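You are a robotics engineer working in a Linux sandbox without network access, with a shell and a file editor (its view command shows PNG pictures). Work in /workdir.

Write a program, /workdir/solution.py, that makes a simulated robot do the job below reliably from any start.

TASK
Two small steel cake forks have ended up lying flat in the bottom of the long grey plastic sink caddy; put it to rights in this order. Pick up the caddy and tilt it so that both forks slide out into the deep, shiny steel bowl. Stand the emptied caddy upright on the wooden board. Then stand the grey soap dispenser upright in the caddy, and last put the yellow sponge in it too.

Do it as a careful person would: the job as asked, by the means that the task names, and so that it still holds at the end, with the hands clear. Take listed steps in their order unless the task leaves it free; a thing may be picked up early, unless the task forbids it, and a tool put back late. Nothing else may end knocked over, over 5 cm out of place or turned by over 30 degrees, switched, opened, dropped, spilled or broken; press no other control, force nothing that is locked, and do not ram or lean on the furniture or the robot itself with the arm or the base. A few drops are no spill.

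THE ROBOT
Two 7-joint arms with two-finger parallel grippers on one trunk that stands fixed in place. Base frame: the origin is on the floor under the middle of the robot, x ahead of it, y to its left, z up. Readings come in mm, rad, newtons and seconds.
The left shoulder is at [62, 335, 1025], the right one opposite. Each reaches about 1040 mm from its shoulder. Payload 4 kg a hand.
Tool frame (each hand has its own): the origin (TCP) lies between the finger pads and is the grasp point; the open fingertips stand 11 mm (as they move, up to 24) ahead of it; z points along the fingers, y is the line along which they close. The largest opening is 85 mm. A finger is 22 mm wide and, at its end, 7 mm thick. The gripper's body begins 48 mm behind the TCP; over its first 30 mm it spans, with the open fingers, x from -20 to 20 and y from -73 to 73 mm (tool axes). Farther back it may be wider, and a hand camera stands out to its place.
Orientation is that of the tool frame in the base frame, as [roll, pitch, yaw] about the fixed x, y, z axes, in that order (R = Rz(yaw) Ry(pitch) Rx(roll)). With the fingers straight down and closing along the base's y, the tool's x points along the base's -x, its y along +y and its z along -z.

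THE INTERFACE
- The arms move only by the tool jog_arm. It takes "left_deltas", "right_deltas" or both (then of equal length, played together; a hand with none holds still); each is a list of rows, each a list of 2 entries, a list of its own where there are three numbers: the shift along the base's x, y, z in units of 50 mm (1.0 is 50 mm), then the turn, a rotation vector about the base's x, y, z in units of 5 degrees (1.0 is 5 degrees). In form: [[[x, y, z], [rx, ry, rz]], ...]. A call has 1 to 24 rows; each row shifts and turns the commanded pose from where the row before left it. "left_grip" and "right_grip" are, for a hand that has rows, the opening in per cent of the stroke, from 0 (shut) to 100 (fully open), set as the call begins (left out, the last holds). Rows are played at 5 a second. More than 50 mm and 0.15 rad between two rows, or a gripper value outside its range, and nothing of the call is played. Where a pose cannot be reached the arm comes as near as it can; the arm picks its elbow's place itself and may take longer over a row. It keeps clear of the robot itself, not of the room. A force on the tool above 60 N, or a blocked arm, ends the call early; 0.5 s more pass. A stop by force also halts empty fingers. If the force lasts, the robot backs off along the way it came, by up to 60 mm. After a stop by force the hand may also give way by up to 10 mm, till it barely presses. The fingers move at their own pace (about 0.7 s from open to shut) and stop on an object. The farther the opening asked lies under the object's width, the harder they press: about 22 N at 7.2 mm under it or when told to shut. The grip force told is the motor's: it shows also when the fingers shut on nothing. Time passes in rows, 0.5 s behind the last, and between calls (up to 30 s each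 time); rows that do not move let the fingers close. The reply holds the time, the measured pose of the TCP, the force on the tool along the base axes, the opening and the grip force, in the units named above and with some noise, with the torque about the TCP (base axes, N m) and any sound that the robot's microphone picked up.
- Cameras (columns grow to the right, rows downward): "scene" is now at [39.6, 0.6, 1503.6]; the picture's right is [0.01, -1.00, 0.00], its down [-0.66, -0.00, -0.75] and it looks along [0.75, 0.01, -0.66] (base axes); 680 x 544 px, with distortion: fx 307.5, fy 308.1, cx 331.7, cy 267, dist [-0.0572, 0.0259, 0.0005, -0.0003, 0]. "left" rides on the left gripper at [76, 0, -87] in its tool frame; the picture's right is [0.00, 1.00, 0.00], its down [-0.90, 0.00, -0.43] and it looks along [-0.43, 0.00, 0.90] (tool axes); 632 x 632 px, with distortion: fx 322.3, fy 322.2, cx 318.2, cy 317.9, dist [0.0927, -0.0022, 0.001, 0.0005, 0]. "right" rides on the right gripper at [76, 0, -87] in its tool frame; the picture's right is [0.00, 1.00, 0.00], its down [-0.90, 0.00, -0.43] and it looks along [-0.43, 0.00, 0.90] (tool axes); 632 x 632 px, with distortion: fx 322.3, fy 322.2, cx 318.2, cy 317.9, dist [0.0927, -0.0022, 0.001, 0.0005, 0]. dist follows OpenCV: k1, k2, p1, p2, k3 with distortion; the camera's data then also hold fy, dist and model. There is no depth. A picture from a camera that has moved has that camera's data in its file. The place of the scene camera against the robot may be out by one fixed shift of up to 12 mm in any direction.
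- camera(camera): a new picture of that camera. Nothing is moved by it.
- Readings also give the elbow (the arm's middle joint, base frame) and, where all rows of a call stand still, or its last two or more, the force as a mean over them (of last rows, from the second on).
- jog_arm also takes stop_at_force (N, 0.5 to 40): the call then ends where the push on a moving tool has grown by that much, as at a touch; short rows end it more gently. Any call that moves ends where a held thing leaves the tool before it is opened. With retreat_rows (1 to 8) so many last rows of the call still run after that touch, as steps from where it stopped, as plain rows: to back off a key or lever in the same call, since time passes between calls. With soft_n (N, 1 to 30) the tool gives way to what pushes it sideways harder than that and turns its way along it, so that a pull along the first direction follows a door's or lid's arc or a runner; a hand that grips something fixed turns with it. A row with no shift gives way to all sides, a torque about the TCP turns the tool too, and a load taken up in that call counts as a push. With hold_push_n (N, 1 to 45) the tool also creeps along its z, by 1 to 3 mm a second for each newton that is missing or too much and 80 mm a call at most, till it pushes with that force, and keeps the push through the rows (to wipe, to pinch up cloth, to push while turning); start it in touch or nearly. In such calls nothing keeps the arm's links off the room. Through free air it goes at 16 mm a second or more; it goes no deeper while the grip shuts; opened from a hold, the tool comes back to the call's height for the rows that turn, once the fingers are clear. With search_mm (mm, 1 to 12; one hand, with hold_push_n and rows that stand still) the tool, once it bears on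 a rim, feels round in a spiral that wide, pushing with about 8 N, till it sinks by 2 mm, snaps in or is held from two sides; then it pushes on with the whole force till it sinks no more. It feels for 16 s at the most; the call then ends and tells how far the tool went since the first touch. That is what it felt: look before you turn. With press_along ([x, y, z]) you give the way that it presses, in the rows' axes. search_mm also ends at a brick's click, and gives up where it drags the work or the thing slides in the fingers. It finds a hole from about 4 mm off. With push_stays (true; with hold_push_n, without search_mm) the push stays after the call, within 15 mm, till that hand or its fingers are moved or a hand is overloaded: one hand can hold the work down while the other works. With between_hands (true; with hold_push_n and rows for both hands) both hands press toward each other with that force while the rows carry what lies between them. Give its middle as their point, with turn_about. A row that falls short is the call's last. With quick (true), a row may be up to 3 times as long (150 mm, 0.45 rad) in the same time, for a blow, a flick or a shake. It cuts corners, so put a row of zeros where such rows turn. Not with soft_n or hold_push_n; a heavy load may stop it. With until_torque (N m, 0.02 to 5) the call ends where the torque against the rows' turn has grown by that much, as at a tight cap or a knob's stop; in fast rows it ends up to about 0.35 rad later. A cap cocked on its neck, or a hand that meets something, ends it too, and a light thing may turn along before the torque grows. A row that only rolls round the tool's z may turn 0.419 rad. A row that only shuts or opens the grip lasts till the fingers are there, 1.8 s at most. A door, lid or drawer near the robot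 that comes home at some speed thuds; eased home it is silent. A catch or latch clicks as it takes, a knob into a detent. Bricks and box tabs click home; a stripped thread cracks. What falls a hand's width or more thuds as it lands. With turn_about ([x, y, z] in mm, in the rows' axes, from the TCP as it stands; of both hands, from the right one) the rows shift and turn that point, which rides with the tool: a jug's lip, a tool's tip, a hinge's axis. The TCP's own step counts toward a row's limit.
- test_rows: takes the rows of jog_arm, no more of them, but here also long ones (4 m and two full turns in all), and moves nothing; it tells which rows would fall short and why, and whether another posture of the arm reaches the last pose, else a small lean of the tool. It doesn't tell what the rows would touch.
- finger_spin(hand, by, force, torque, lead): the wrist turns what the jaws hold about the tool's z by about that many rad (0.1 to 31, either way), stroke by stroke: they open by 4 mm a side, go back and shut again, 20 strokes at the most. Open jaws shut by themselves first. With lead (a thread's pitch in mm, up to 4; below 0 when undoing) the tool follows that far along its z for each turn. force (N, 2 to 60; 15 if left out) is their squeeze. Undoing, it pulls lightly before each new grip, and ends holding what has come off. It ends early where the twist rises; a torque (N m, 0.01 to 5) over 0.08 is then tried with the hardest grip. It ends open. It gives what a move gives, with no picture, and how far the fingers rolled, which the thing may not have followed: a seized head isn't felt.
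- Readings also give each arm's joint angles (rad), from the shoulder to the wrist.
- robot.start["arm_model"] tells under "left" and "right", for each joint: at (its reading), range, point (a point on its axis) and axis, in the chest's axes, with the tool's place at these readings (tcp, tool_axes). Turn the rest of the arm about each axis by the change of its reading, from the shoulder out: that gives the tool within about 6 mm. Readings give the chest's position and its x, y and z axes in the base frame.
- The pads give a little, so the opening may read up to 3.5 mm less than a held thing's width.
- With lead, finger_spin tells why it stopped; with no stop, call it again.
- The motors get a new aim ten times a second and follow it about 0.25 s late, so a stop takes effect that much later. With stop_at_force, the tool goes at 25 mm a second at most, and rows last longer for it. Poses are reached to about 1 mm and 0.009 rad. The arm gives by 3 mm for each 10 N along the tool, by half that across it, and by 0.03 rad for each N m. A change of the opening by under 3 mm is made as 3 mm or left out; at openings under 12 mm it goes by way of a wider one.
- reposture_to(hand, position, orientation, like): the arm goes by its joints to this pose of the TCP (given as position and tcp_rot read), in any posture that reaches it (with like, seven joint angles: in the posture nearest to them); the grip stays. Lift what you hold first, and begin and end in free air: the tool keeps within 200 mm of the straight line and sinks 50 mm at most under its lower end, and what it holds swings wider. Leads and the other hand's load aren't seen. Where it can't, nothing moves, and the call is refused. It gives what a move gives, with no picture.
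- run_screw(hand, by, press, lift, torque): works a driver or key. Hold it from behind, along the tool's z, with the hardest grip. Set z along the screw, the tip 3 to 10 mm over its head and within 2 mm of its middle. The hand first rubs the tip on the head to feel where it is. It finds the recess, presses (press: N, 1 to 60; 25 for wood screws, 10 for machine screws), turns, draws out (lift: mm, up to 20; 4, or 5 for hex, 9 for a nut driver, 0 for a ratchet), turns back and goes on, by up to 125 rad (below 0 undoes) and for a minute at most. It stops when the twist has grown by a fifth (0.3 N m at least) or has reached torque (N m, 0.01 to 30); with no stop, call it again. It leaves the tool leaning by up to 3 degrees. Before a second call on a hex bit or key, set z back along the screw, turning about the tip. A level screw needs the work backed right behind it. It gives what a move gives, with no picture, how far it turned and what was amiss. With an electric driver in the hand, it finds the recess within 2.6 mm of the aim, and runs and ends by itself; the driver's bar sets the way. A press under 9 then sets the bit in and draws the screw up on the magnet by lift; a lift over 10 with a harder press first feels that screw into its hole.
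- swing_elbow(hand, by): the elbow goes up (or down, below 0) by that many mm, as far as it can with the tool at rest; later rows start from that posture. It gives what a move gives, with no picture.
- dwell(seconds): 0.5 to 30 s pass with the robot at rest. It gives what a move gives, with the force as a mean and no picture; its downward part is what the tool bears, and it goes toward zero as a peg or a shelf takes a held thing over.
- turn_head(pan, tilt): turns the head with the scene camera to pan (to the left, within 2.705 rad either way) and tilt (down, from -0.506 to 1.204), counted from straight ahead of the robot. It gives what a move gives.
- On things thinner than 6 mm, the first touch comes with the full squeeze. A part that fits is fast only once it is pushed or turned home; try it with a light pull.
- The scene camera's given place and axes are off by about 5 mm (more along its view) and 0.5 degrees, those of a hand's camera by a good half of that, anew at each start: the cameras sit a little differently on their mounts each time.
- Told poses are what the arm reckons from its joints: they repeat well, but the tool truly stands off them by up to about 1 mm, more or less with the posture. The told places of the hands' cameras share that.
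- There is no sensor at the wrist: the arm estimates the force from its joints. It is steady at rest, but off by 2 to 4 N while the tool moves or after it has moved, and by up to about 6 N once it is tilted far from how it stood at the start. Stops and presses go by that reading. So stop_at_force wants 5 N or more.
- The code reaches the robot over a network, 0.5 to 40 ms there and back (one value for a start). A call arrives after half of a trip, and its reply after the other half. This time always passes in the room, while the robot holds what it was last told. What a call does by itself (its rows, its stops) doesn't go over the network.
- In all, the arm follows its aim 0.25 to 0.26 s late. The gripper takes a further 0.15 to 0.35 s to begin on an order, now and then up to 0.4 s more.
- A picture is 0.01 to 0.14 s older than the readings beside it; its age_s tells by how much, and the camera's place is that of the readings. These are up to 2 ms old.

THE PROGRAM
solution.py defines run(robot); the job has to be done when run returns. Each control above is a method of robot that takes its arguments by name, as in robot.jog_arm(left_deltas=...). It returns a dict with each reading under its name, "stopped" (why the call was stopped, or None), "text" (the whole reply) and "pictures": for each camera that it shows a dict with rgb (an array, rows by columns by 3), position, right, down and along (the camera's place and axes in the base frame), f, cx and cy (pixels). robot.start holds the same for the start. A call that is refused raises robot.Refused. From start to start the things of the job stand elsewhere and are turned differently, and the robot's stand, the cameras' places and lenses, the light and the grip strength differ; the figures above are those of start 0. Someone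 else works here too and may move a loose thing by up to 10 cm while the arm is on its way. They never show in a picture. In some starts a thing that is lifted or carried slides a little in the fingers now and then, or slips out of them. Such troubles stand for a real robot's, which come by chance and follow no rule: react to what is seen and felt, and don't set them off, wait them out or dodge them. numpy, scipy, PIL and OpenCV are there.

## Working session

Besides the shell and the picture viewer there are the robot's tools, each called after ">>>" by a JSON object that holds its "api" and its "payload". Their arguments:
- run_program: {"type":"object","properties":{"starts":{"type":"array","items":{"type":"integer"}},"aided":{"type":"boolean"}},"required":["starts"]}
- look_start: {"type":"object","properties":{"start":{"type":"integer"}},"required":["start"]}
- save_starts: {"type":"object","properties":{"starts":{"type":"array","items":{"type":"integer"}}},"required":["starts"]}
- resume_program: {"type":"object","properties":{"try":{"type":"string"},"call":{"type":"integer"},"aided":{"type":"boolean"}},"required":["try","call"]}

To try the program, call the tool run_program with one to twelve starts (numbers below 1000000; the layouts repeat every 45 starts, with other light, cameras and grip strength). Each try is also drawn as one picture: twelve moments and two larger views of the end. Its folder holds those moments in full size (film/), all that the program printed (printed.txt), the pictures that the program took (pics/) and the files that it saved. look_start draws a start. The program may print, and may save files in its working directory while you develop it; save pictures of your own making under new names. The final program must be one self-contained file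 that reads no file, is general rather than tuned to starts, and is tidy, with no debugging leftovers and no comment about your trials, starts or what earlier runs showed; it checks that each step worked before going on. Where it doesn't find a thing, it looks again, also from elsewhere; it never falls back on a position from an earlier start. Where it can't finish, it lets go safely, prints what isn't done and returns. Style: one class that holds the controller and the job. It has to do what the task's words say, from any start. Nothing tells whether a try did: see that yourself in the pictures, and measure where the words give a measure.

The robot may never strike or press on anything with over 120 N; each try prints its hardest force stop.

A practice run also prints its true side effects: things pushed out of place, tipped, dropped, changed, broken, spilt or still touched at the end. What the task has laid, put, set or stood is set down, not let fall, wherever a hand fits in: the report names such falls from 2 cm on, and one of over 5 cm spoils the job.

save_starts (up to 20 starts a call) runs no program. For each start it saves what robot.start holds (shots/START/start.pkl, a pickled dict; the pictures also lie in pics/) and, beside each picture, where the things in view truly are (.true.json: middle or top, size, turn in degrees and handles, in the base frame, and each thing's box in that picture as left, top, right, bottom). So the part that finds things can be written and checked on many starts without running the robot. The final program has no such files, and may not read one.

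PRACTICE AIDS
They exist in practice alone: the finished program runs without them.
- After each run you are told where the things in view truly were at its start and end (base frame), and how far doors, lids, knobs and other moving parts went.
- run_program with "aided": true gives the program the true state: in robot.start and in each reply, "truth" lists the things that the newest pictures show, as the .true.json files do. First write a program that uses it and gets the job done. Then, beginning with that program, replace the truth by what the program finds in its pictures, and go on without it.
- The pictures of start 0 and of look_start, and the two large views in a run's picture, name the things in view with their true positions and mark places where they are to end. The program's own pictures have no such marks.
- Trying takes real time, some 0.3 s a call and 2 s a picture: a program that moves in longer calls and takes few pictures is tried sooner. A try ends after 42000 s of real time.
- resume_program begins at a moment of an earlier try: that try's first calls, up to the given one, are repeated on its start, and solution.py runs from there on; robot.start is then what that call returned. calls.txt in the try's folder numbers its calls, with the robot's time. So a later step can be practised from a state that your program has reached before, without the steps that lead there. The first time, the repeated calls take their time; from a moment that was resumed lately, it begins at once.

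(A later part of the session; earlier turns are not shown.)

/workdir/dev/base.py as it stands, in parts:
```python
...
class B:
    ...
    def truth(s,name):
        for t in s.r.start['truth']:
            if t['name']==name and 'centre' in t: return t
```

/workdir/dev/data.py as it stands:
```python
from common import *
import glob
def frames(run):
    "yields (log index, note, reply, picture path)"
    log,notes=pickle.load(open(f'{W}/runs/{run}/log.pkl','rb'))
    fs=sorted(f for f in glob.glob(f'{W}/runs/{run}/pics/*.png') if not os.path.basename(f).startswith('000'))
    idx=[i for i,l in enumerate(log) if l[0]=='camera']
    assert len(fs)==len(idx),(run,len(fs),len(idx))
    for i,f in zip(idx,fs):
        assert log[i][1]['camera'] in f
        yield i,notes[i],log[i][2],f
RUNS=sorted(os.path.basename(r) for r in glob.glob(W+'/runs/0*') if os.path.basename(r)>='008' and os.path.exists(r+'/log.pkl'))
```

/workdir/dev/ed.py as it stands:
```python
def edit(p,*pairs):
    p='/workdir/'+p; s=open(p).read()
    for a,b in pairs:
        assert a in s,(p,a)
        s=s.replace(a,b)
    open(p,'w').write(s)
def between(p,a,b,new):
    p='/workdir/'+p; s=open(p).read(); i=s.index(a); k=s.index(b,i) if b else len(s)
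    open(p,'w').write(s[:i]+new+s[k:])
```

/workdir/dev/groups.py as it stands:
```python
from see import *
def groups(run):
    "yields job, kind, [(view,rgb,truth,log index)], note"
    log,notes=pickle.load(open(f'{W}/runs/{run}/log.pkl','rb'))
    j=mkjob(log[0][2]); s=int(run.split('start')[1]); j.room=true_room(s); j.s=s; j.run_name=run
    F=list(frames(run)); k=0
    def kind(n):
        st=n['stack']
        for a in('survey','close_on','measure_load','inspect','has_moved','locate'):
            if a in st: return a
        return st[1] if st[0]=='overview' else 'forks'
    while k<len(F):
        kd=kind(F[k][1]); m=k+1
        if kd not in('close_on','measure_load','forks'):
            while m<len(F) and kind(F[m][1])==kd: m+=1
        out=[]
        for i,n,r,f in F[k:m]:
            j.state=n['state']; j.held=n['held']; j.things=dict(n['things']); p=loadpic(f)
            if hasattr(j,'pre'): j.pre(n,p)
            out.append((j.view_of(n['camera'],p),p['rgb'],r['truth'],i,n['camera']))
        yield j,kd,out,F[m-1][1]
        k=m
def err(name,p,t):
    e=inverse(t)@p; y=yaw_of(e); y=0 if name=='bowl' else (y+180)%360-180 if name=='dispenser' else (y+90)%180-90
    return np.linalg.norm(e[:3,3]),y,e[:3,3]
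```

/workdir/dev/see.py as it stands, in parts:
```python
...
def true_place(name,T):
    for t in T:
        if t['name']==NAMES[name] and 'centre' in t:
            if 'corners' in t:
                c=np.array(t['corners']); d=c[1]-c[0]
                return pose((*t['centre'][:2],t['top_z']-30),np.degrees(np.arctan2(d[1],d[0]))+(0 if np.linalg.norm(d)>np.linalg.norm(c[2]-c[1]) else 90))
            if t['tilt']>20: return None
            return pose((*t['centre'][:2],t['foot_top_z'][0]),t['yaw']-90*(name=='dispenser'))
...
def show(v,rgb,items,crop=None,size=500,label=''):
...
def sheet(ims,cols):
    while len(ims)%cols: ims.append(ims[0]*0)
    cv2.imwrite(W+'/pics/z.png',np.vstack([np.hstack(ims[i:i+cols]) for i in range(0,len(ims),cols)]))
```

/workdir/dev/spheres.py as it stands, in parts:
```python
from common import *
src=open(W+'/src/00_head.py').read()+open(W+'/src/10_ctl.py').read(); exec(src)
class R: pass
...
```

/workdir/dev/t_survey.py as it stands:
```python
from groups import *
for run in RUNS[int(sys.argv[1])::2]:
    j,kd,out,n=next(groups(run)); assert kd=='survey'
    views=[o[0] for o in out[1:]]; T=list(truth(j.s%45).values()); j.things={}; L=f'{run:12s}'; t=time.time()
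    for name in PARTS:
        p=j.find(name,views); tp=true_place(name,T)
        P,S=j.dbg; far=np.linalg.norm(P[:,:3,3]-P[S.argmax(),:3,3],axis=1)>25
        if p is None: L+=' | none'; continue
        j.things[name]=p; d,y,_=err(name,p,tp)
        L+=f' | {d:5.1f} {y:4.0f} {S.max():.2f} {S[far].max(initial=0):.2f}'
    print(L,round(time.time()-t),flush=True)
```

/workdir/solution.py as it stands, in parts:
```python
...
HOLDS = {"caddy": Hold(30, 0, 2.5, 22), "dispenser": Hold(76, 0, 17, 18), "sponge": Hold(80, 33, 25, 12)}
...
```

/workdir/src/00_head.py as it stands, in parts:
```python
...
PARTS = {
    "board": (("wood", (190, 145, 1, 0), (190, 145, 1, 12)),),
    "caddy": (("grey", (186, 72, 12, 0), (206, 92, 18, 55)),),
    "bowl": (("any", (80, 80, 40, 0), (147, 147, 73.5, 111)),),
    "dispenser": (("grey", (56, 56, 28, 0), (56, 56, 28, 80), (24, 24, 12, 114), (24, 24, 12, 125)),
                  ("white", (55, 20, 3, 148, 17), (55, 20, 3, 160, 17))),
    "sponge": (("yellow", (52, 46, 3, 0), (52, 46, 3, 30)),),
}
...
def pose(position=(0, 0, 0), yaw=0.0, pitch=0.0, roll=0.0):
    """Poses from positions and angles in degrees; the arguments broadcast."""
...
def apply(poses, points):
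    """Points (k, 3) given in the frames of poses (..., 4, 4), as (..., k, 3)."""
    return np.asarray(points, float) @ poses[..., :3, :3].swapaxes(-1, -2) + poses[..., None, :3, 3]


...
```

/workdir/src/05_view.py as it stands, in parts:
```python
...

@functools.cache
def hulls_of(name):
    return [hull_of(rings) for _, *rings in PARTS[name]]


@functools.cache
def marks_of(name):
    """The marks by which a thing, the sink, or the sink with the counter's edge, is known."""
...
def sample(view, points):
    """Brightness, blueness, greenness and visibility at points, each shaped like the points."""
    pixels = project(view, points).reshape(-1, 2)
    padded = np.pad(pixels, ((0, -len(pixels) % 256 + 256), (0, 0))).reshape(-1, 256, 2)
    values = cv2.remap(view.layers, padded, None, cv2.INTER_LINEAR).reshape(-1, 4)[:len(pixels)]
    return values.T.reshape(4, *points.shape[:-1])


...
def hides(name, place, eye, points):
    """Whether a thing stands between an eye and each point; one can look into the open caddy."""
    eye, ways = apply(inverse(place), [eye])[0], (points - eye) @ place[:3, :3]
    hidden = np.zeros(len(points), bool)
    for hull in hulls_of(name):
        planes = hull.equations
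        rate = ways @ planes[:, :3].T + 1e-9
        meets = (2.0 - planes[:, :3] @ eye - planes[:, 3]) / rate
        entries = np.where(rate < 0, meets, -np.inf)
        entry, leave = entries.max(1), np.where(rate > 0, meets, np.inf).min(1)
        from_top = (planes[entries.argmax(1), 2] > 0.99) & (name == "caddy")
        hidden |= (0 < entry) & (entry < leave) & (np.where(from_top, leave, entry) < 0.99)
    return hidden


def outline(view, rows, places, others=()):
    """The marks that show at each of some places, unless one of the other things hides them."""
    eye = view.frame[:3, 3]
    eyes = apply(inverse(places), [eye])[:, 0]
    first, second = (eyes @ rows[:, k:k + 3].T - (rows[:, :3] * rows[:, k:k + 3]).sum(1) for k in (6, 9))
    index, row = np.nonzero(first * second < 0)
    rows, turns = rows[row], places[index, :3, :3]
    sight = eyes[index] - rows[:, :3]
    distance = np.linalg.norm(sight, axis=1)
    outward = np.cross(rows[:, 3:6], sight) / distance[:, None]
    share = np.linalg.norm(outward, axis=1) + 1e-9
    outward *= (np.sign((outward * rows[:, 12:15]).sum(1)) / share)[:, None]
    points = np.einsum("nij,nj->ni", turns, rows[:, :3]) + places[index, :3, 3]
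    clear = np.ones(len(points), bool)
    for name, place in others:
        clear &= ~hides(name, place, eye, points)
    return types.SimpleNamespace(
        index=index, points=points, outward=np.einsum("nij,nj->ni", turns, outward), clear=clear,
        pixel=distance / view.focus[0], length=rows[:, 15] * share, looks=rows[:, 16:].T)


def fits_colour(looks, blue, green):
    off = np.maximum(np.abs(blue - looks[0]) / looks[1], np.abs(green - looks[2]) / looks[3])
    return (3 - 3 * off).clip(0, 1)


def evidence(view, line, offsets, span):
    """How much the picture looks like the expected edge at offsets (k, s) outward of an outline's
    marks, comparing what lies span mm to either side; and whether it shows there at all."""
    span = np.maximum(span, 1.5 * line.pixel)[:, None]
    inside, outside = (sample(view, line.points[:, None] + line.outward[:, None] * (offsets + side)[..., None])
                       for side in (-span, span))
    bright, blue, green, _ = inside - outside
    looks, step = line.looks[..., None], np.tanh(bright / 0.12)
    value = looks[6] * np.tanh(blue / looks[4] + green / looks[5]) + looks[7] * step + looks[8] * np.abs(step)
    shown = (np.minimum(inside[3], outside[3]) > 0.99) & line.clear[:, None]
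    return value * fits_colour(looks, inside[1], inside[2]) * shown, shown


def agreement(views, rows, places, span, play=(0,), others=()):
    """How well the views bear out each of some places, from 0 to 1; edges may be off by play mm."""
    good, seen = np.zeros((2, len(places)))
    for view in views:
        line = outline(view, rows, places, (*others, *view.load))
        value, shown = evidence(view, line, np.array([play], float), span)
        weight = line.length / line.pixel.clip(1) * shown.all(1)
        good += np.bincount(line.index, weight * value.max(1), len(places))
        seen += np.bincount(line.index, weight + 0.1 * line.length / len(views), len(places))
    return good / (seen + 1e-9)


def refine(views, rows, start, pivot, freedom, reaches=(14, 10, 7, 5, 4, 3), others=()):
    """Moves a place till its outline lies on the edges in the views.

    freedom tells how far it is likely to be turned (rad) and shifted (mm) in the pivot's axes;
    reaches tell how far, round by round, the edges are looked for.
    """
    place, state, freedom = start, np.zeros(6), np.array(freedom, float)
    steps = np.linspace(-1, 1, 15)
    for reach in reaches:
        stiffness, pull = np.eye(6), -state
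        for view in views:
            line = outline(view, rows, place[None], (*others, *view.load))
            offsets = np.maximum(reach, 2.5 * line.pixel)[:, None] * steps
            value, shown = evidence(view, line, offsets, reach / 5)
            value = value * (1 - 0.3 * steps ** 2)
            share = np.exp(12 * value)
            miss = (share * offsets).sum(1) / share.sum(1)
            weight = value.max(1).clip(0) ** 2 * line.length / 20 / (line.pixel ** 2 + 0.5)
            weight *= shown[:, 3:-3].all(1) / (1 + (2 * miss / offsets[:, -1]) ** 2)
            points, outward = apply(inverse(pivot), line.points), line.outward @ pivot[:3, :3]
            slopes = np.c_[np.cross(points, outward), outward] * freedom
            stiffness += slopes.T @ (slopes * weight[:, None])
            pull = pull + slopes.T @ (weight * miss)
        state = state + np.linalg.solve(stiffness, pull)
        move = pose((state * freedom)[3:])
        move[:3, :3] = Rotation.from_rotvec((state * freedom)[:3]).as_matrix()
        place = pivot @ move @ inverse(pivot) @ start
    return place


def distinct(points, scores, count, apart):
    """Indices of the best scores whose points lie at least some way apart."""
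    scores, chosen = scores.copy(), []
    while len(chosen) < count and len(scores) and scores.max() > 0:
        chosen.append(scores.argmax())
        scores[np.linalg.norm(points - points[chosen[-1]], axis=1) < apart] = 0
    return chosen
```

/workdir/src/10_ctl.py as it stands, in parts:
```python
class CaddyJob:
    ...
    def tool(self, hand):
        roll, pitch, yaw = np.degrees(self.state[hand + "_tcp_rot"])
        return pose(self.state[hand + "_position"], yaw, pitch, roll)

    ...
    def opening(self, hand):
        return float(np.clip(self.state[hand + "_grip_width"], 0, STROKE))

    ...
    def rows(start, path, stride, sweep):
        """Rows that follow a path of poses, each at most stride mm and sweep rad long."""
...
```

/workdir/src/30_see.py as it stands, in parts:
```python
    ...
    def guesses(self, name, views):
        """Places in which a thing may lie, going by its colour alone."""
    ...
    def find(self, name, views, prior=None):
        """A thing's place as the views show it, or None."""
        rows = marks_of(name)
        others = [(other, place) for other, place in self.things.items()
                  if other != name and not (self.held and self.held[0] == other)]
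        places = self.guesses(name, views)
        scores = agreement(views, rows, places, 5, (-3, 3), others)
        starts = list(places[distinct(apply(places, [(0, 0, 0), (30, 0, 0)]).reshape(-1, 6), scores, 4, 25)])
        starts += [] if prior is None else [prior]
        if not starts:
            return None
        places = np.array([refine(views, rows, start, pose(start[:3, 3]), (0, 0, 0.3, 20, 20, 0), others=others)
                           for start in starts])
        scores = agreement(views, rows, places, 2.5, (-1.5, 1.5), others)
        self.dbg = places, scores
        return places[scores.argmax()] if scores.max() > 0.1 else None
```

```bash
cd /workdir/dev; export OMP_NUM_THREADS=1; python3 - <<'EOF'
from ed import *
edit('src/05_view.py',('''    for hull in hulls_of(name):
        planes = hull.equations
''','''    for planes in faces_of(name):
'''),('''@functools.cache
def marks_of''','''@functools.cache
def faces_of(name):
    return [np.unique(hull.equations.round(4) + 0.0, axis=0) for hull in hulls_of(name)]


@functools.cache
def marks_of'''),
('''def refine(''','''def shortlist(views, rows, places, others):
    """The few of many places that the views bear out best."""
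    parts = np.array_split(places, len(places) // 3000 + 1)
    scores = np.concatenate([agreement(views, rows[::3], part, 6, (0,)) for part in parts])
    places = places[np.argsort(-scores)[:300]]
    scores = agreement(views, rows, places, 4, (-3, 3), others)
    return list(places[distinct(apply(places, [(0, 0, 0), (0, 0, 60)]).reshape(-1, 6), scores, 4, 35)])


def refine('''))
edit('src/30_see.py',('''        places = self.guesses(name, views)
        scores = agreement(views, rows, places, 5, (-3, 3), others)
        starts = list(places[distinct(apply(places, [(0, 0, 0), (30, 0, 0)]).reshape(-1, 6), scores, 4, 25)])
        starts += [] if prior is None else [prior]
''','''        starts = shortlist(views, rows, self.guesses(name, views), others) + ([] if prior is None else [prior])
'''))
EOF
(python t_survey.py 0 > /tmp/a.txt 2>&1 & python t_survey.py 1 > /tmp/b.txt 2>&1; wait); cat /tmp/a.txt /tmp/b.txt
```

```text
008_start0   |   3.4   -1 0.80 0.38 |   2.9   -1 0.70 0.39 |   3.1    0 0.88 0.66 |   3.6   -2 0.60 0.45 |   3.4    1 0.84 0.67 4
008_start16  |   4.0    0 0.82 0.44 |   3.0    0 0.79 0.48 |   3.5    0 0.90 0.65 |   5.1 -145 0.57 0.49 |   4.0    1 0.84 0.81 4
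008_start30  |   3.2    0 0.86 0.45 |   1.9   -1 0.77 0.48 |   4.1    0 0.89 0.67 |   1.7  -26 0.57 0.44 |   2.7    0 0.86 0.76 4
009_start15  |   2.5   -1 0.84 0.42 |   2.0   -0 0.69 0.48 |   1.6    0 0.90 0.66 |   5.5   -1 0.75 0.47 |   1.4   -0 0.84 0.63 4
009_start22  |   2.7   -1 0.85 0.47 |   7.6   -0 0.76 0.38 |   2.5    0 0.93 0.77 |   9.1  -56 0.55 0.54 |   5.1    0 0.86 0.83 4
009_start3   |   5.5    0 0.83 0.42 |   5.4    1 0.74 0.54 |   6.3    0 0.94 0.66 | 494.9    3 0.52 0.49 |   6.9    1 0.86 0.83 4
009_start34  |   2.0   -1 0.84 0.45 |   1.7   -0 0.81 0.47 |   0.7    0 0.94 0.68 |   3.5   55 0.60 0.52 |   2.0   -0 0.89 0.81 4
010_start10  |   2.7   -0 0.84 0.44 |   0.5   -0 0.76 0.44 |   2.4    0 0.91 0.71 |   3.3  -10 0.68 0.52 |   0.8    1 0.87 0.61 4
010_start15  |   2.7   -1 0.84 0.41 |   2.1   -0 0.68 0.46 |   1.5    0 0.90 0.69 |   5.6   -1 0.74 0.49 |   1.1   -0 0.84 0.63 4
010_start2   |   6.2   -1 0.60 0.32 |   3.0    0 0.67 0.38 |   5.1    0 0.91 0.69 |   2.5   -4 0.65 0.42 |   5.5   -0 0.54 0.52 4
010_start5   |   4.2    0 0.69 0.31 |   6.8   -0 0.73 0.48 |   4.8    0 0.89 0.70 |   5.8    3 0.67 0.46 |   8.7   88 0.69 0.57 4
010_start76  |   3.7   -0 0.85 0.43 |   5.7   -1 0.77 0.49 |   0.7    0 0.92 0.63 |   9.0 -151 0.65 0.43 |   5.6   -0 0.86 0.84 4
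008_start1   |   1.9   -0 0.83 0.42 |   3.1   -0 0.77 0.49 |   3.4    0 0.94 0.70 |   5.2    8 0.63 0.48 |   2.7    1 0.83 0.80 4
008_start19  |   6.8    0 0.82 0.41 |   4.1    2 0.63 0.00 |   3.8    0 0.85 0.70 |   3.0   12 0.56 0.45 |   7.2    1 0.78 0.66 4
008_start8   |   4.7   -1 0.76 0.34 |   5.0   -1 0.74 0.43 |   6.2    0 0.82 0.67 |   1.5    5 0.68 0.48 |   6.5   -1 0.74 0.59 4
009_start2   |   5.8   -1 0.59 0.33 |   3.1   -0 0.69 0.00 |   5.4    0 0.91 0.67 |   2.3  -11 0.66 0.44 |   5.4    1 0.55 0.51 4
009_start27  |   1.7   -0 0.86 0.43 |   1.7   -0 0.76 0.47 |   2.2    0 0.91 0.65 |   0.7   -1 0.60 0.50 |   1.9   -1 0.87 0.65 4
009_start31  |   6.4   -0 0.82 0.43 |   9.1   -1 0.76 0.44 |   1.5    0 0.86 0.65 |  10.8  -95 0.57 0.48 |   8.6    0 0.83 0.82 4
009_start7   |   2.4    0 0.86 0.42 |   3.1   -0 0.79 0.36 |   4.9    0 0.88 0.65 |   2.7   -1 0.67 0.45 |   2.1    1 0.87 0.62 4
010_start13  |   2.0    0 0.83 0.40 |   3.1   -1 0.70 0.34 |   2.8    0 0.91 0.66 |   5.7   -4 0.61 0.41 |   3.2  -89 0.75 0.60 4
010_start18  |   0.4   -0 0.86 0.40 |   0.6   -0 0.78 0.49 |   1.3    0 0.90 0.64 |   1.7   -0 0.71 0.47 |   0.7    0 0.87 0.65 4
010_start34  |   1.8   -1 0.84 0.46 |   1.7   -0 0.81 0.48 |   0.8    0 0.94 0.67 |   3.9   58 0.60 0.52 |   2.0   90 0.88 0.82 4
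010_start7   |   2.3    0 0.87 0.42 |   3.2    0 0.79 0.36 |   5.4    0 0.89 0.65 |   2.8   -1 0.67 0.44 |   2.0    1 0.87 0.62 4
010_start9   |   1.6   -0 0.84 0.48 |   3.1    1 0.78 0.52 |   1.2    0 0.88 0.70 |   9.2    6 0.70 0.53 |   1.9    2 0.77 0.64 4
```

```bash
cd /workdir/dev; export OMP_NUM_THREADS=1; cat > t_show.py <<'EOF'
from groups import *
name=sys.argv[1]; ims=[]
for run in sys.argv[2:]:
    j,kd,out,n=next(groups(run))
    views=[o[0] for o in out[1:]]; T=list(truth(j.s%45).values()); j.things={}
    for nm in PARTS:
        p=j.find(nm,views)
        if nm==name: break
        j.things[nm]=p
    tp=true_place(name,T); c=apply(tp,[(0,0,80)])[0]; row=[]
    for v,rgb,_,i,cam in out:
        if sample(v,c[None])[3,0]>0 or sample(v,tp[None,:3,3])[3,0]>0: row.append(show(v,rgb,[(marks_of(name),tp,(0,0,255)),(marks_of(name),p,(0,255,0))],(c,260),380,f'{run} {i}{cam}'))
    ims+=(row+[row[0]*0]*5)[:5]
sheet(ims,5)
EOF
python t_show.py dispenser 009_start3 009_start22 009_start31 010_start76
```

```text
(no output)
```

View /workdir/pics/z.png

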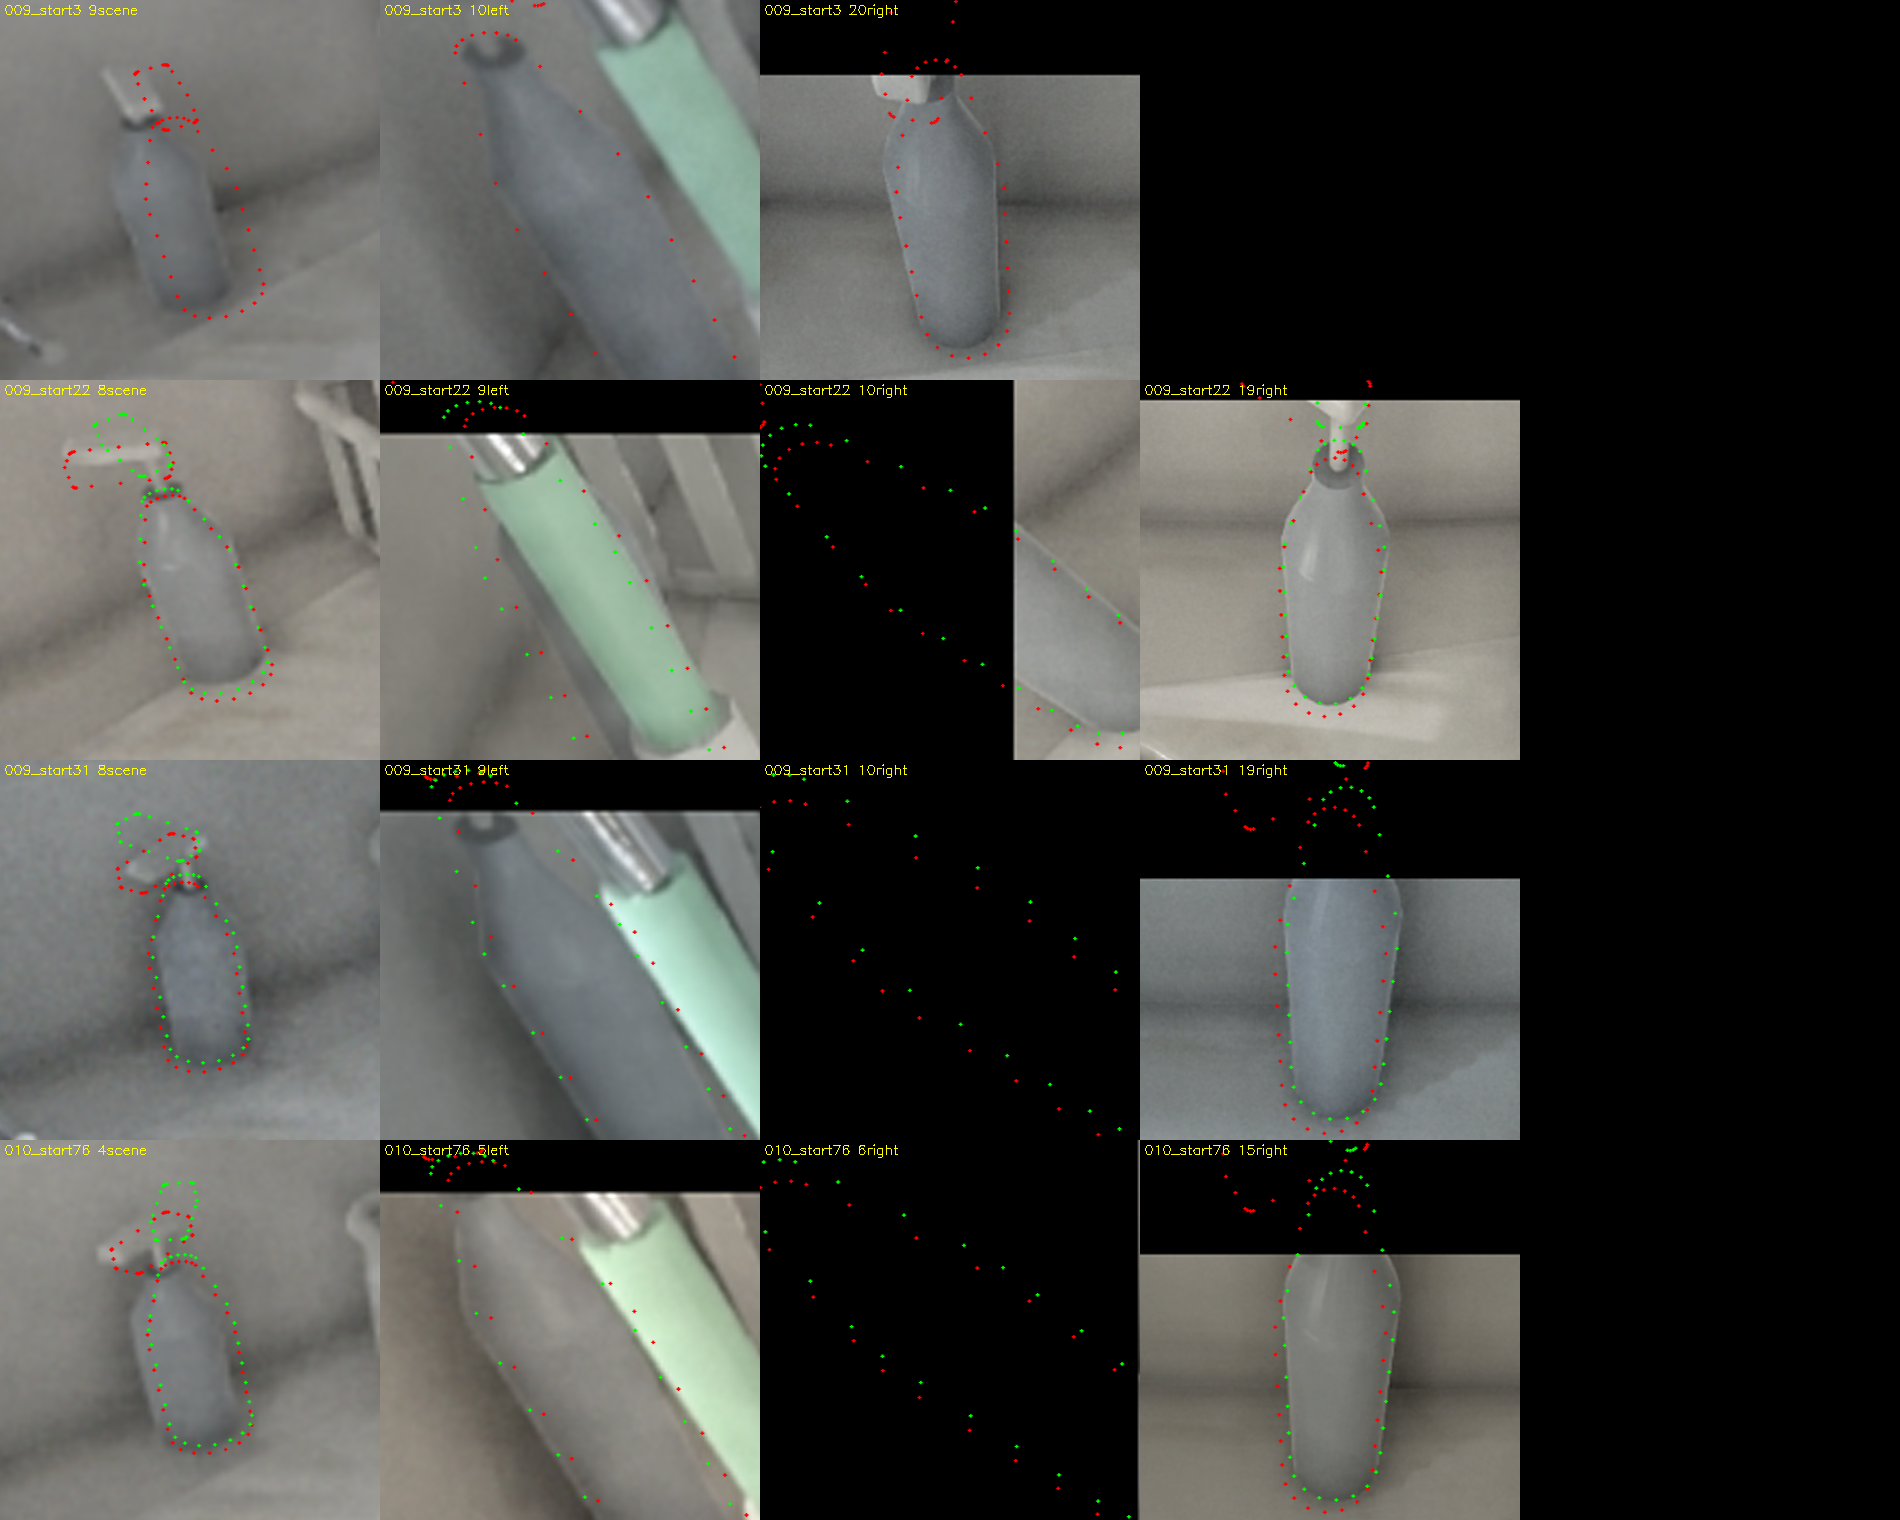

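```bash
cd /workdir/dev; export OMP_NUM_THREADS=1; cat > t_close.py <<'EOF'
from groups import *
name=sys.argv[1]; ims=[]
for run in sys.argv[2:]:
    for j,kd,out,n in groups(run):
        if kd!='close_on': continue
        v,rgb,T,i,cam=out[0]; tool=j.tool(cam)
        near=min(HOLDS,key=lambda k:abs(HOLDS[k].wide-j.opening(cam)))
        if near!=name: continue
        tp=true_place(name,T)
        if tp is None: continue
        p=refine([v],marks_of(name),tp,pose(tp[:3,3]),(0,0,.3,20,20,0))
        ims.append(show(v,rgb,[(marks_of(name),p,(0,255,0))],None,632,f'{run} {i}{cam} {(p-tp)[:3,3].round()}'))
sheet(ims,3)
EOF
python t_close.py dispenser 009_start3 009_start22 009_start7
```

```text
(no output)
```

View /workdir/pics/z.png

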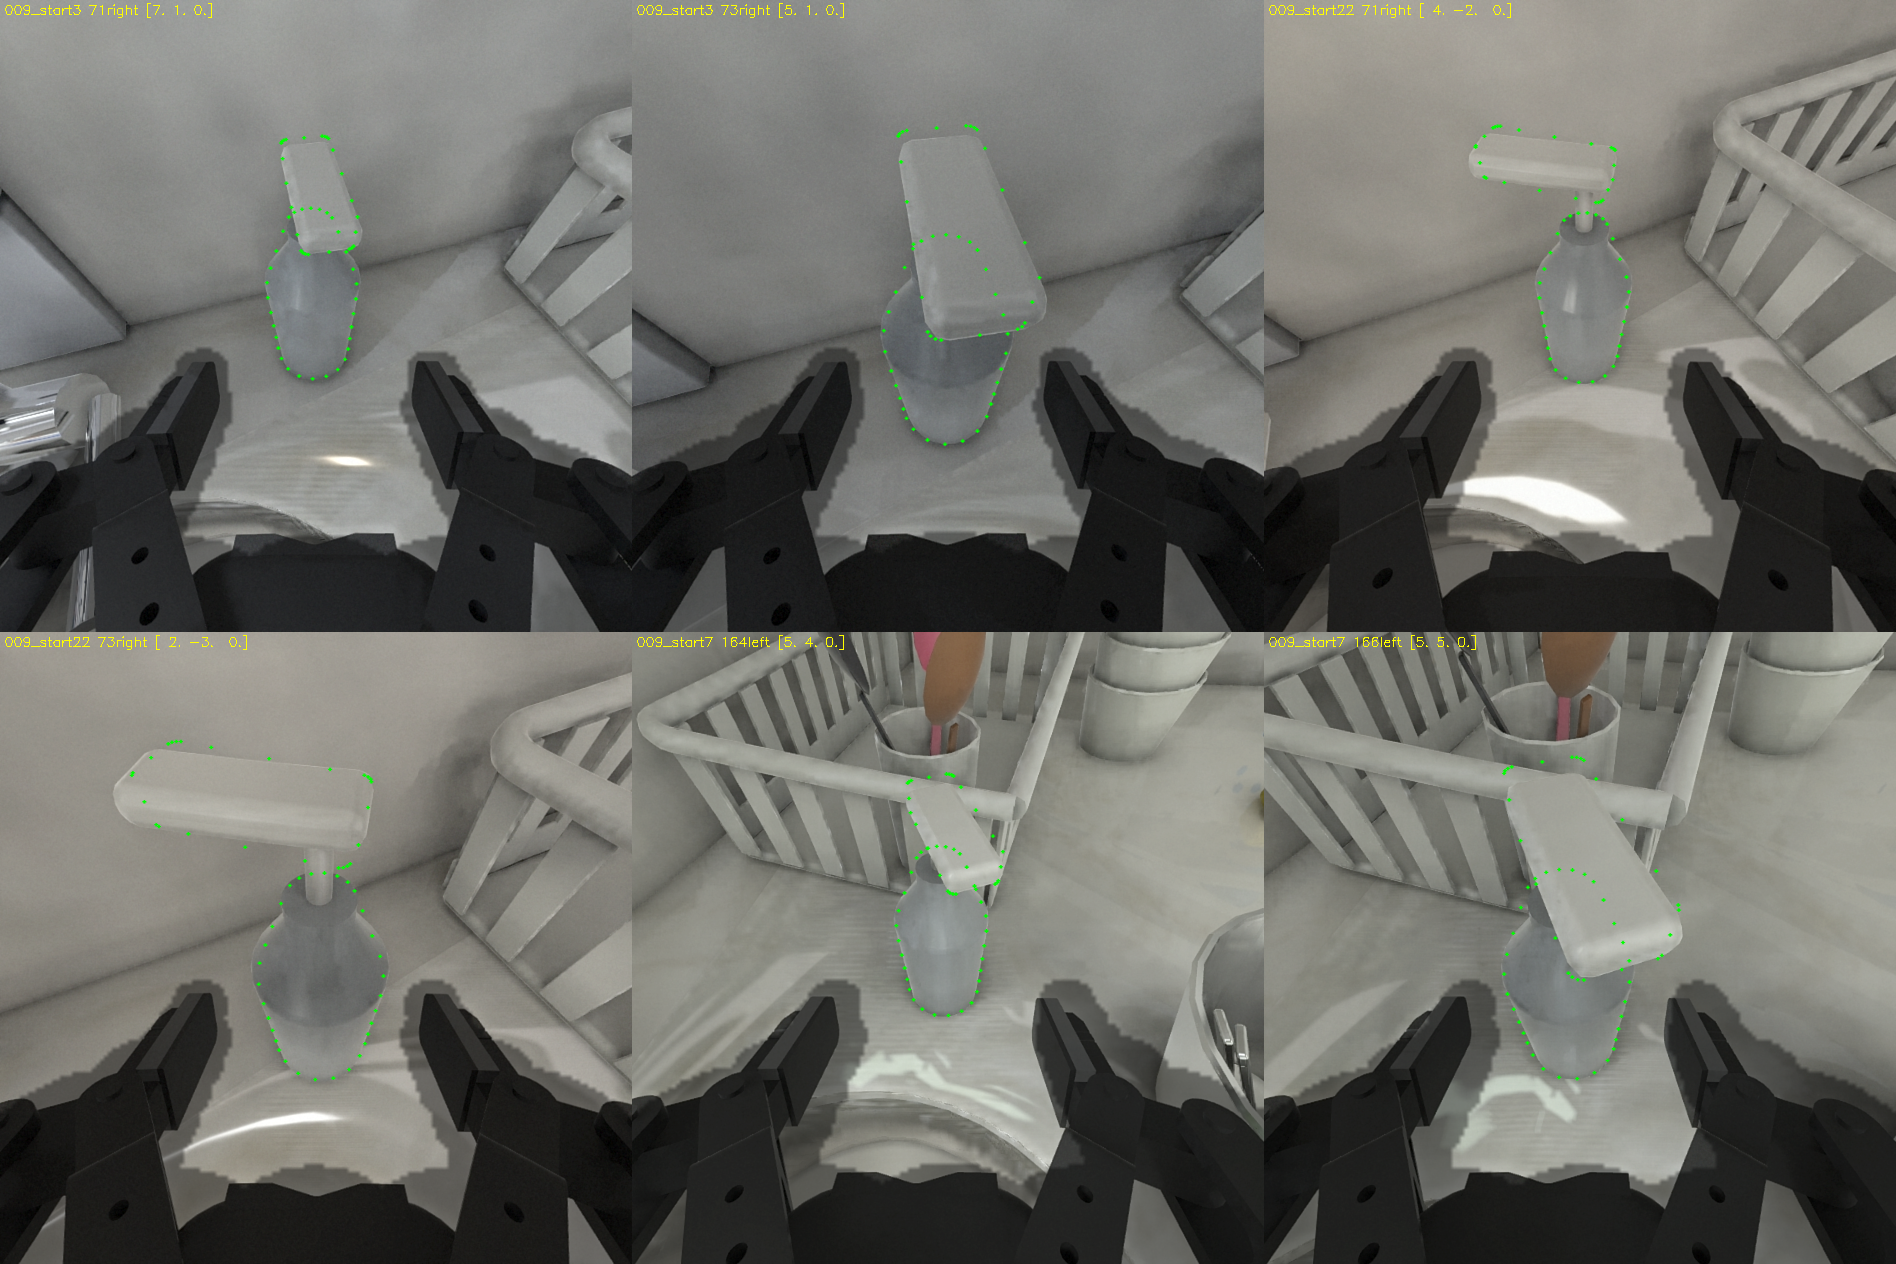

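```bash
cd /workdir/dev; export OMP_NUM_THREADS=1; cat > t_shape.py <<'EOF'
from groups import *
import see
name=sys.argv[1]; D=[]
for run in RUNS:
    k=0
    for j,kd,out,n in groups(run):
        if kd not in('close_on','survey') or j.held: continue
        for v,rgb,T,i,cam in out:
            tp=true_place(name,T)
            if cam=='scene' or tp is None or abs(tp[2,3]-900)>2: continue
            d=np.linalg.norm(v.frame[:3,3]-tp[:3,3]); l=outline(v,marks_of(name),tp[None])
            if d<(420 if name in('board','bowl') else 330) and (sample(v,l.points)[3]>.99).mean()>.7 and k<2: D.append((v,tp)); k+=1
print(len(D))
F={'dispenser':(lambda p:(('grey',(2*p[0],2*p[0],p[0],0),(2*p[1],2*p[1],p[1],p[2]),(2*p[1],2*p[1],p[1],p[3]),(2*p[4],2*p[4],p[4],p[5]),(2*p[4],2*p[4],p[4],p[6])),('white',(p[7],p[8],3,p[9],p[11]),(p[7],p[8],3,p[10],p[11]))),[24,28.5,8,85,12,114,123,55,20,148,160,17]),
 'caddy':(lambda p:(('grey',(p[0],p[1],p[2],0),(p[3],p[4],p[5],p[6])),),[186,72,12,206,92,18,55]),
 'bowl':(lambda p:(('any',(2*p[0],2*p[0],p[0],0),(2*p[1],2*p[1],p[1],p[2]),(2*p[3],2*p[3],p[3],p[4])),),[36,55,40,73.5,111]),
 'sponge':(lambda p:(('yellow',(p[0],p[1],p[2],0),(p[0],p[1],p[2],p[3])),),[52,46,3,30]),
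 'board':(lambda p:(('wood',(p[0],p[1],1,0),(p[0],p[1],1,p[2])),),[190,145,12])}
f,p=F[name]; p=np.array(p,float)
def rows(p):
    PARTS[name]=f(p); hulls_of.cache_clear(); marks_of.cache_clear(); return marks_of(name)
for it in range(3):
    R=rows(p); P=[refine([v],R,tp,pose(tp[:3,3]),(0,0,.01,2.5,2.5,2.5),(7,5,4,3)) for v,tp in D]
    def sc(p):
        R=rows(p); return np.mean([agreement([v],R,q[None],1.0)[0] for (v,tp),q in zip(D,P)])
    best=sc(p)
    for st in(2,1,.5):
        for k in range(len(p)):
            for sg in(1,-1):
                while True:
                    q=p.copy(); q[k]+=sg*st; s=sc(q)
                    if s>best+1e-4 and q[k]>.5: p,best=q,s
                    else: break
    E=np.array([(q-tp)[:3,3] for (v,tp),q in zip(D,P)])
    print(name,round(best,3),p,E.mean(0).round(1),E.std(0).round(1),flush=True)
EOF
( (python t_shape.py dispenser; python t_shape.py board) > /tmp/a.txt 2>&1 & (python t_shape.py caddy; python t_shape.py sponge; python t_shape.py bowl) > /tmp/b.txt 2>&1; wait); cat /tmp/a.txt /tmp/b.txt
```

```text
30
dispenser 0.444 [ 26.   27.5  17.5  90.    4.  114.  118.5  56.   18.  151.  160.   17. ] [ 2.4  0.2 -0. ] [1.4 2.5 1.3]
dispenser 0.517 [ 26.   27.5  41.5  90.5   5.  114.  118.   56.   20.  152.  159.   17. ] [1.9 0.1 0.1] [1.9 2.7 1.9]
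dispenser 0.522 [ 25.5  27.5  42.   90.5   5.  114.  118.   56.   20.  152.  159.   17. ] [1.7 0.1 0.3] [2.  2.8 2.1]
19
board 0.748 [189. 144.  11.] [-0.7  0.9 -3.4] [2.8 2.  1.6]
board 0.75 [189.  144.    9.5] [-0.9  0.9 -1.5] [2.8 1.9 1.7]
board 0.75 [188.5 144.    9. ] [-0.8  0.9 -0.7] [2.8 2.  1.7]
22
caddy 0.802 [186.   74.   12.5 205.   92.   17.   55. ] [-2.  -0.9  2. ] [1.9 1.3 2.9]
caddy 0.803 [186.   74.   12.5 205.   92.   17.5  55. ] [-2.1 -0.9  2. ] [1.9 1.3 3. ]
caddy 0.808 [186.   74.   12.5 205.   92.5  18.5  55. ] [-2.2 -0.8  2.1] [1.9 1.3 3. ]
31
sponge 0.803 [51.5 48.   4.5 29. ] [-1.3  0.2  0.6] [2.4 1.9 2. ]
sponge 0.812 [51.5 48.   3.5 29. ] [-1.3  0.1  0.5] [2.5 1.9 2. ]
sponge 0.815 [52.  48.   3.5 28.5] [-1.3  0.   0.3] [2.5 1.9 2. ]
22
bowl 0.823 [ 36.   57.   40.   73.5 111. ] [ 0.4  1.4 -2.1] [2.  2.1 3.1]
bowl 0.823 [ 36.   57.   40.   73.5 111. ] [ 0.4  1.4 -2. ] [2.  2.1 3.1]
bowl 0.823 [ 36.   57.   40.   73.5 111. ] [ 0.4  1.4 -2. ] [2.  2.1 3.1]
```

```bash
cd /workdir/dev; export OMP_NUM_THREADS=1; python3 - <<'EOF'
from ed import *
edit('src/00_head.py',
('(("wood", (190, 145, 1, 0), (190, 145, 1, 12)),)','(("wood", (189, 144, 1, 0), (189, 144, 1, 10)),)'),
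('(186, 72, 12, 0), (206, 92, 18, 55)','(186, 74, 12.5, 0), (205, 92, 18, 55)'),
('(80, 80, 40, 0), (147, 147, 73.5, 111)','(72, 72, 36, 0), (114, 114, 57, 40), (147, 147, 73.5, 111)'),
('(56, 56, 28, 0), (56, 56, 28, 80), (24, 24, 12, 114), (24, 24, 12, 125)','(52, 52, 26, 0), (55, 55, 27.5, 15), (55, 55, 27.5, 90), (20, 20, 10, 112)'),
('(55, 20, 3, 148, 17), (55, 20, 3, 160, 17)','(56, 20, 3, 151, 17), (56, 20, 3, 159.5, 17)'),
('(52, 46, 3, 0), (52, 46, 3, 30)','(52, 47.5, 3.5, 0), (52, 47.5, 3.5, 29.5)'))
between('src/05_view.py','def evidence(','def agreement(','''def evidence(view, line, offsets, span):
    """How much the picture looks like the expected edge at offsets (k, s) outward of an outline's
    marks, comparing what lies span mm to either side; and whether it shows there at all."""
    span = np.maximum(span, 1.5 * line.pixel)[:, None, None]
    middles = line.points[:, None] + line.outward[:, None] * offsets[..., None]
    across, along = line.outward[:, None] * span, line.along[:, None] * span
    corners = np.array([[sample(view, middles + a * across + b * along) for b in (-1, 1)] for a in (-1, 1)])
    looks, inside = line.looks[..., None], corners[0].mean(0)
    layers = np.stack([corners[:, :, 0] / 0.1, corners[:, :, 1] / looks[4] + corners[:, :, 2] / looks[5]], 2)
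    step, drift = (layers[0] - layers[1]).mean(0), (layers[:, 0] - layers[:, 1]).mean(0)
    bright, hue = step / np.sqrt(step ** 2 + (2 * drift) ** 2 + 1)
    value = looks[6] * hue + looks[7] * bright + looks[8] * np.abs(bright)
    shown = (corners[:, :, 3].min((0, 1)) > 0.99) & line.clear[:, None]
    return value * fits_colour(looks, inside[1], inside[2]) * shown, shown


''')
edit('src/05_view.py',('''    points = np.einsum("nij,nj->ni", turns, rows[:, :3]) + places[index, :3, 3]
''','''    points, along, outward = (np.einsum("nij,nj->ni", turns, own) for own in (rows[:, :3], rows[:, 3:6], outward))
    points += places[index, :3, 3]
'''),('''index=index, points=points, outward=np.einsum("nij,nj->ni", turns, outward), clear=clear,''','''index=index, points=points, along=along / share.clip(0.4)[:, None], outward=outward, clear=clear,'''))
edit('dev/t_survey.py',("far=np.linalg.norm(P[:,:3,3]-P[S.argmax(),:3,3],axis=1)>25","C=apply(P,[(0,0,15)])[:,0]; far=np.linalg.norm(C-C[S.argmax()],axis=1)>45"))
EOF
(python t_survey.py 0 > /tmp/a.txt 2>&1 & python t_survey.py 1 > /tmp/b.txt 2>&1; wait); cat /tmp/a.txt /tmp/b.txt
```

```text
008_start0   |   3.8   -1 0.77 0.00 |   2.8   -1 0.63 0.30 |   3.1    0 0.81 0.48 |   3.1   -2 0.58 0.35 |   3.5    0 0.73 0.00 6
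008_start16  |   4.1    0 0.75 0.00 |   3.2    0 0.74 0.00 |   3.6    0 0.83 0.50 |   4.4   32 0.50 0.36 |   4.1    0 0.75 0.00 6
008_start30  |   3.1    0 0.78 0.00 |   1.8   -1 0.71 0.00 |   3.9    0 0.84 0.54 |   3.2   -2 0.55 0.34 |   2.5    0 0.77 0.00 6
009_start15  |   2.3   -0 0.78 0.00 |   2.1    0 0.62 0.40 |   1.3    0 0.84 0.55 |   4.4   -1 0.69 0.32 |   1.6   -1 0.75 0.00 6
009_start22  |   3.3   -1 0.78 0.00 |   7.5   -1 0.70 0.00 |   4.0    0 0.85 0.59 |   7.1   11 0.48 0.44 |   5.3    0 0.79 0.00 6
009_start3   |   5.7    0 0.80 0.00 |   5.6    1 0.68 0.43 |   6.4    0 0.88 0.52 |   3.7 -144 0.55 0.49 |   7.4   90 0.77 0.00 6
009_start34  |   2.1   -1 0.77 0.00 |   1.8   -0 0.76 0.39 |   0.8    0 0.88 0.50 |   3.1   26 0.59 0.42 |   2.1   -0 0.81 0.00 7
010_start10  |   2.4   -0 0.78 0.00 |   0.6   -1 0.69 0.40 |   2.7    0 0.84 0.53 |   2.7    1 0.66 0.45 |   0.5    1 0.77 0.00 7
010_start15  |   2.5   -0 0.78 0.00 |   2.2   -0 0.62 0.39 |   1.2    0 0.84 0.54 |   4.6   -1 0.69 0.40 |   1.3   -1 0.74 0.00 7
010_start2   |   7.3   -0 0.56 0.25 |   3.1    0 0.61 0.31 |   5.4    0 0.84 0.55 |   1.8    4 0.65 0.34 |   5.6   -2 0.47 0.00 7
010_start5   |   4.2    0 0.66 0.00 |   7.1   -0 0.66 0.37 |   4.7    0 0.81 0.52 |   6.6    4 0.62 0.39 |   8.1   88 0.62 0.00 6
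010_start76  |   3.9   -0 0.79 0.00 |   6.0   -1 0.71 0.00 |   1.0    0 0.86 0.52 |   8.5 -123 0.61 0.42 |  28.0   -0 0.75 0.00 6
008_start1   |   2.6    0 0.78 0.00 |   2.8   -0 0.71 0.41 |   3.9    0 0.87 0.57 |   2.5  -57 0.55 0.36 |   2.7    0 0.75 0.00 6
008_start19  |   6.7    0 0.78 0.00 |   4.4    3 0.55 0.29 |   3.3    0 0.79 0.55 |   2.0   10 0.49 0.36 |   7.2   -0 0.66 0.00 6
008_start8   |   4.3   -1 0.72 0.33 |   4.9   -1 0.67 0.00 |   4.9    0 0.77 0.54 |   1.8    6 0.65 0.38 |   6.4   -2 0.68 0.00 6
009_start2   |   7.0   -0 0.55 0.24 |   3.4    0 0.62 0.33 |   5.7    0 0.85 0.54 |   2.2    4 0.66 0.34 |   5.4   -1 0.48 0.00 6
009_start27  |   2.2    0 0.79 0.00 |   1.6   -0 0.69 0.42 |   3.0    0 0.85 0.00 |   1.2    1 0.58 0.47 |   2.0   -1 0.77 0.00 6
009_start31  |   6.6   -1 0.75 0.00 |   9.4   -0 0.70 0.38 |   2.4    0 0.81 0.52 |   9.1 -120 0.53 0.41 |  29.4    0 0.73 0.00 6
009_start7   |   1.9    0 0.80 0.00 |   2.7   -0 0.72 0.33 |   4.6    0 0.83 0.46 |   3.1   -2 0.64 0.35 |   2.2    1 0.77 0.00 7
010_start13  |   1.8   -0 0.76 0.33 |   3.7   -1 0.63 0.36 |   3.2    0 0.84 0.52 |   4.1   -3 0.60 0.34 |   3.1    0 0.68 0.00 7
010_start18  |   0.2   -0 0.79 0.00 |   0.6   -0 0.72 0.43 |   0.9    0 0.86 0.00 |   2.1    0 0.67 0.41 |   0.7    0 0.78 0.00 6
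010_start34  |   1.9   -1 0.78 0.00 |   1.7   -0 0.76 0.39 |   0.7    0 0.89 0.49 |   3.3   20 0.58 0.41 |   2.0   -0 0.81 0.00 7
010_start7   |   1.9    0 0.80 0.00 |   2.8    0 0.72 0.32 |   4.9    0 0.83 0.46 |   3.1   -2 0.63 0.35 |   2.2    1 0.77 0.00 6
010_start9   |   1.8   -0 0.78 0.00 |   3.3    1 0.71 0.42 |   1.2    0 0.82 0.53 |   8.9    2 0.65 0.43 |   1.8   -0 0.67 0.00 6
```

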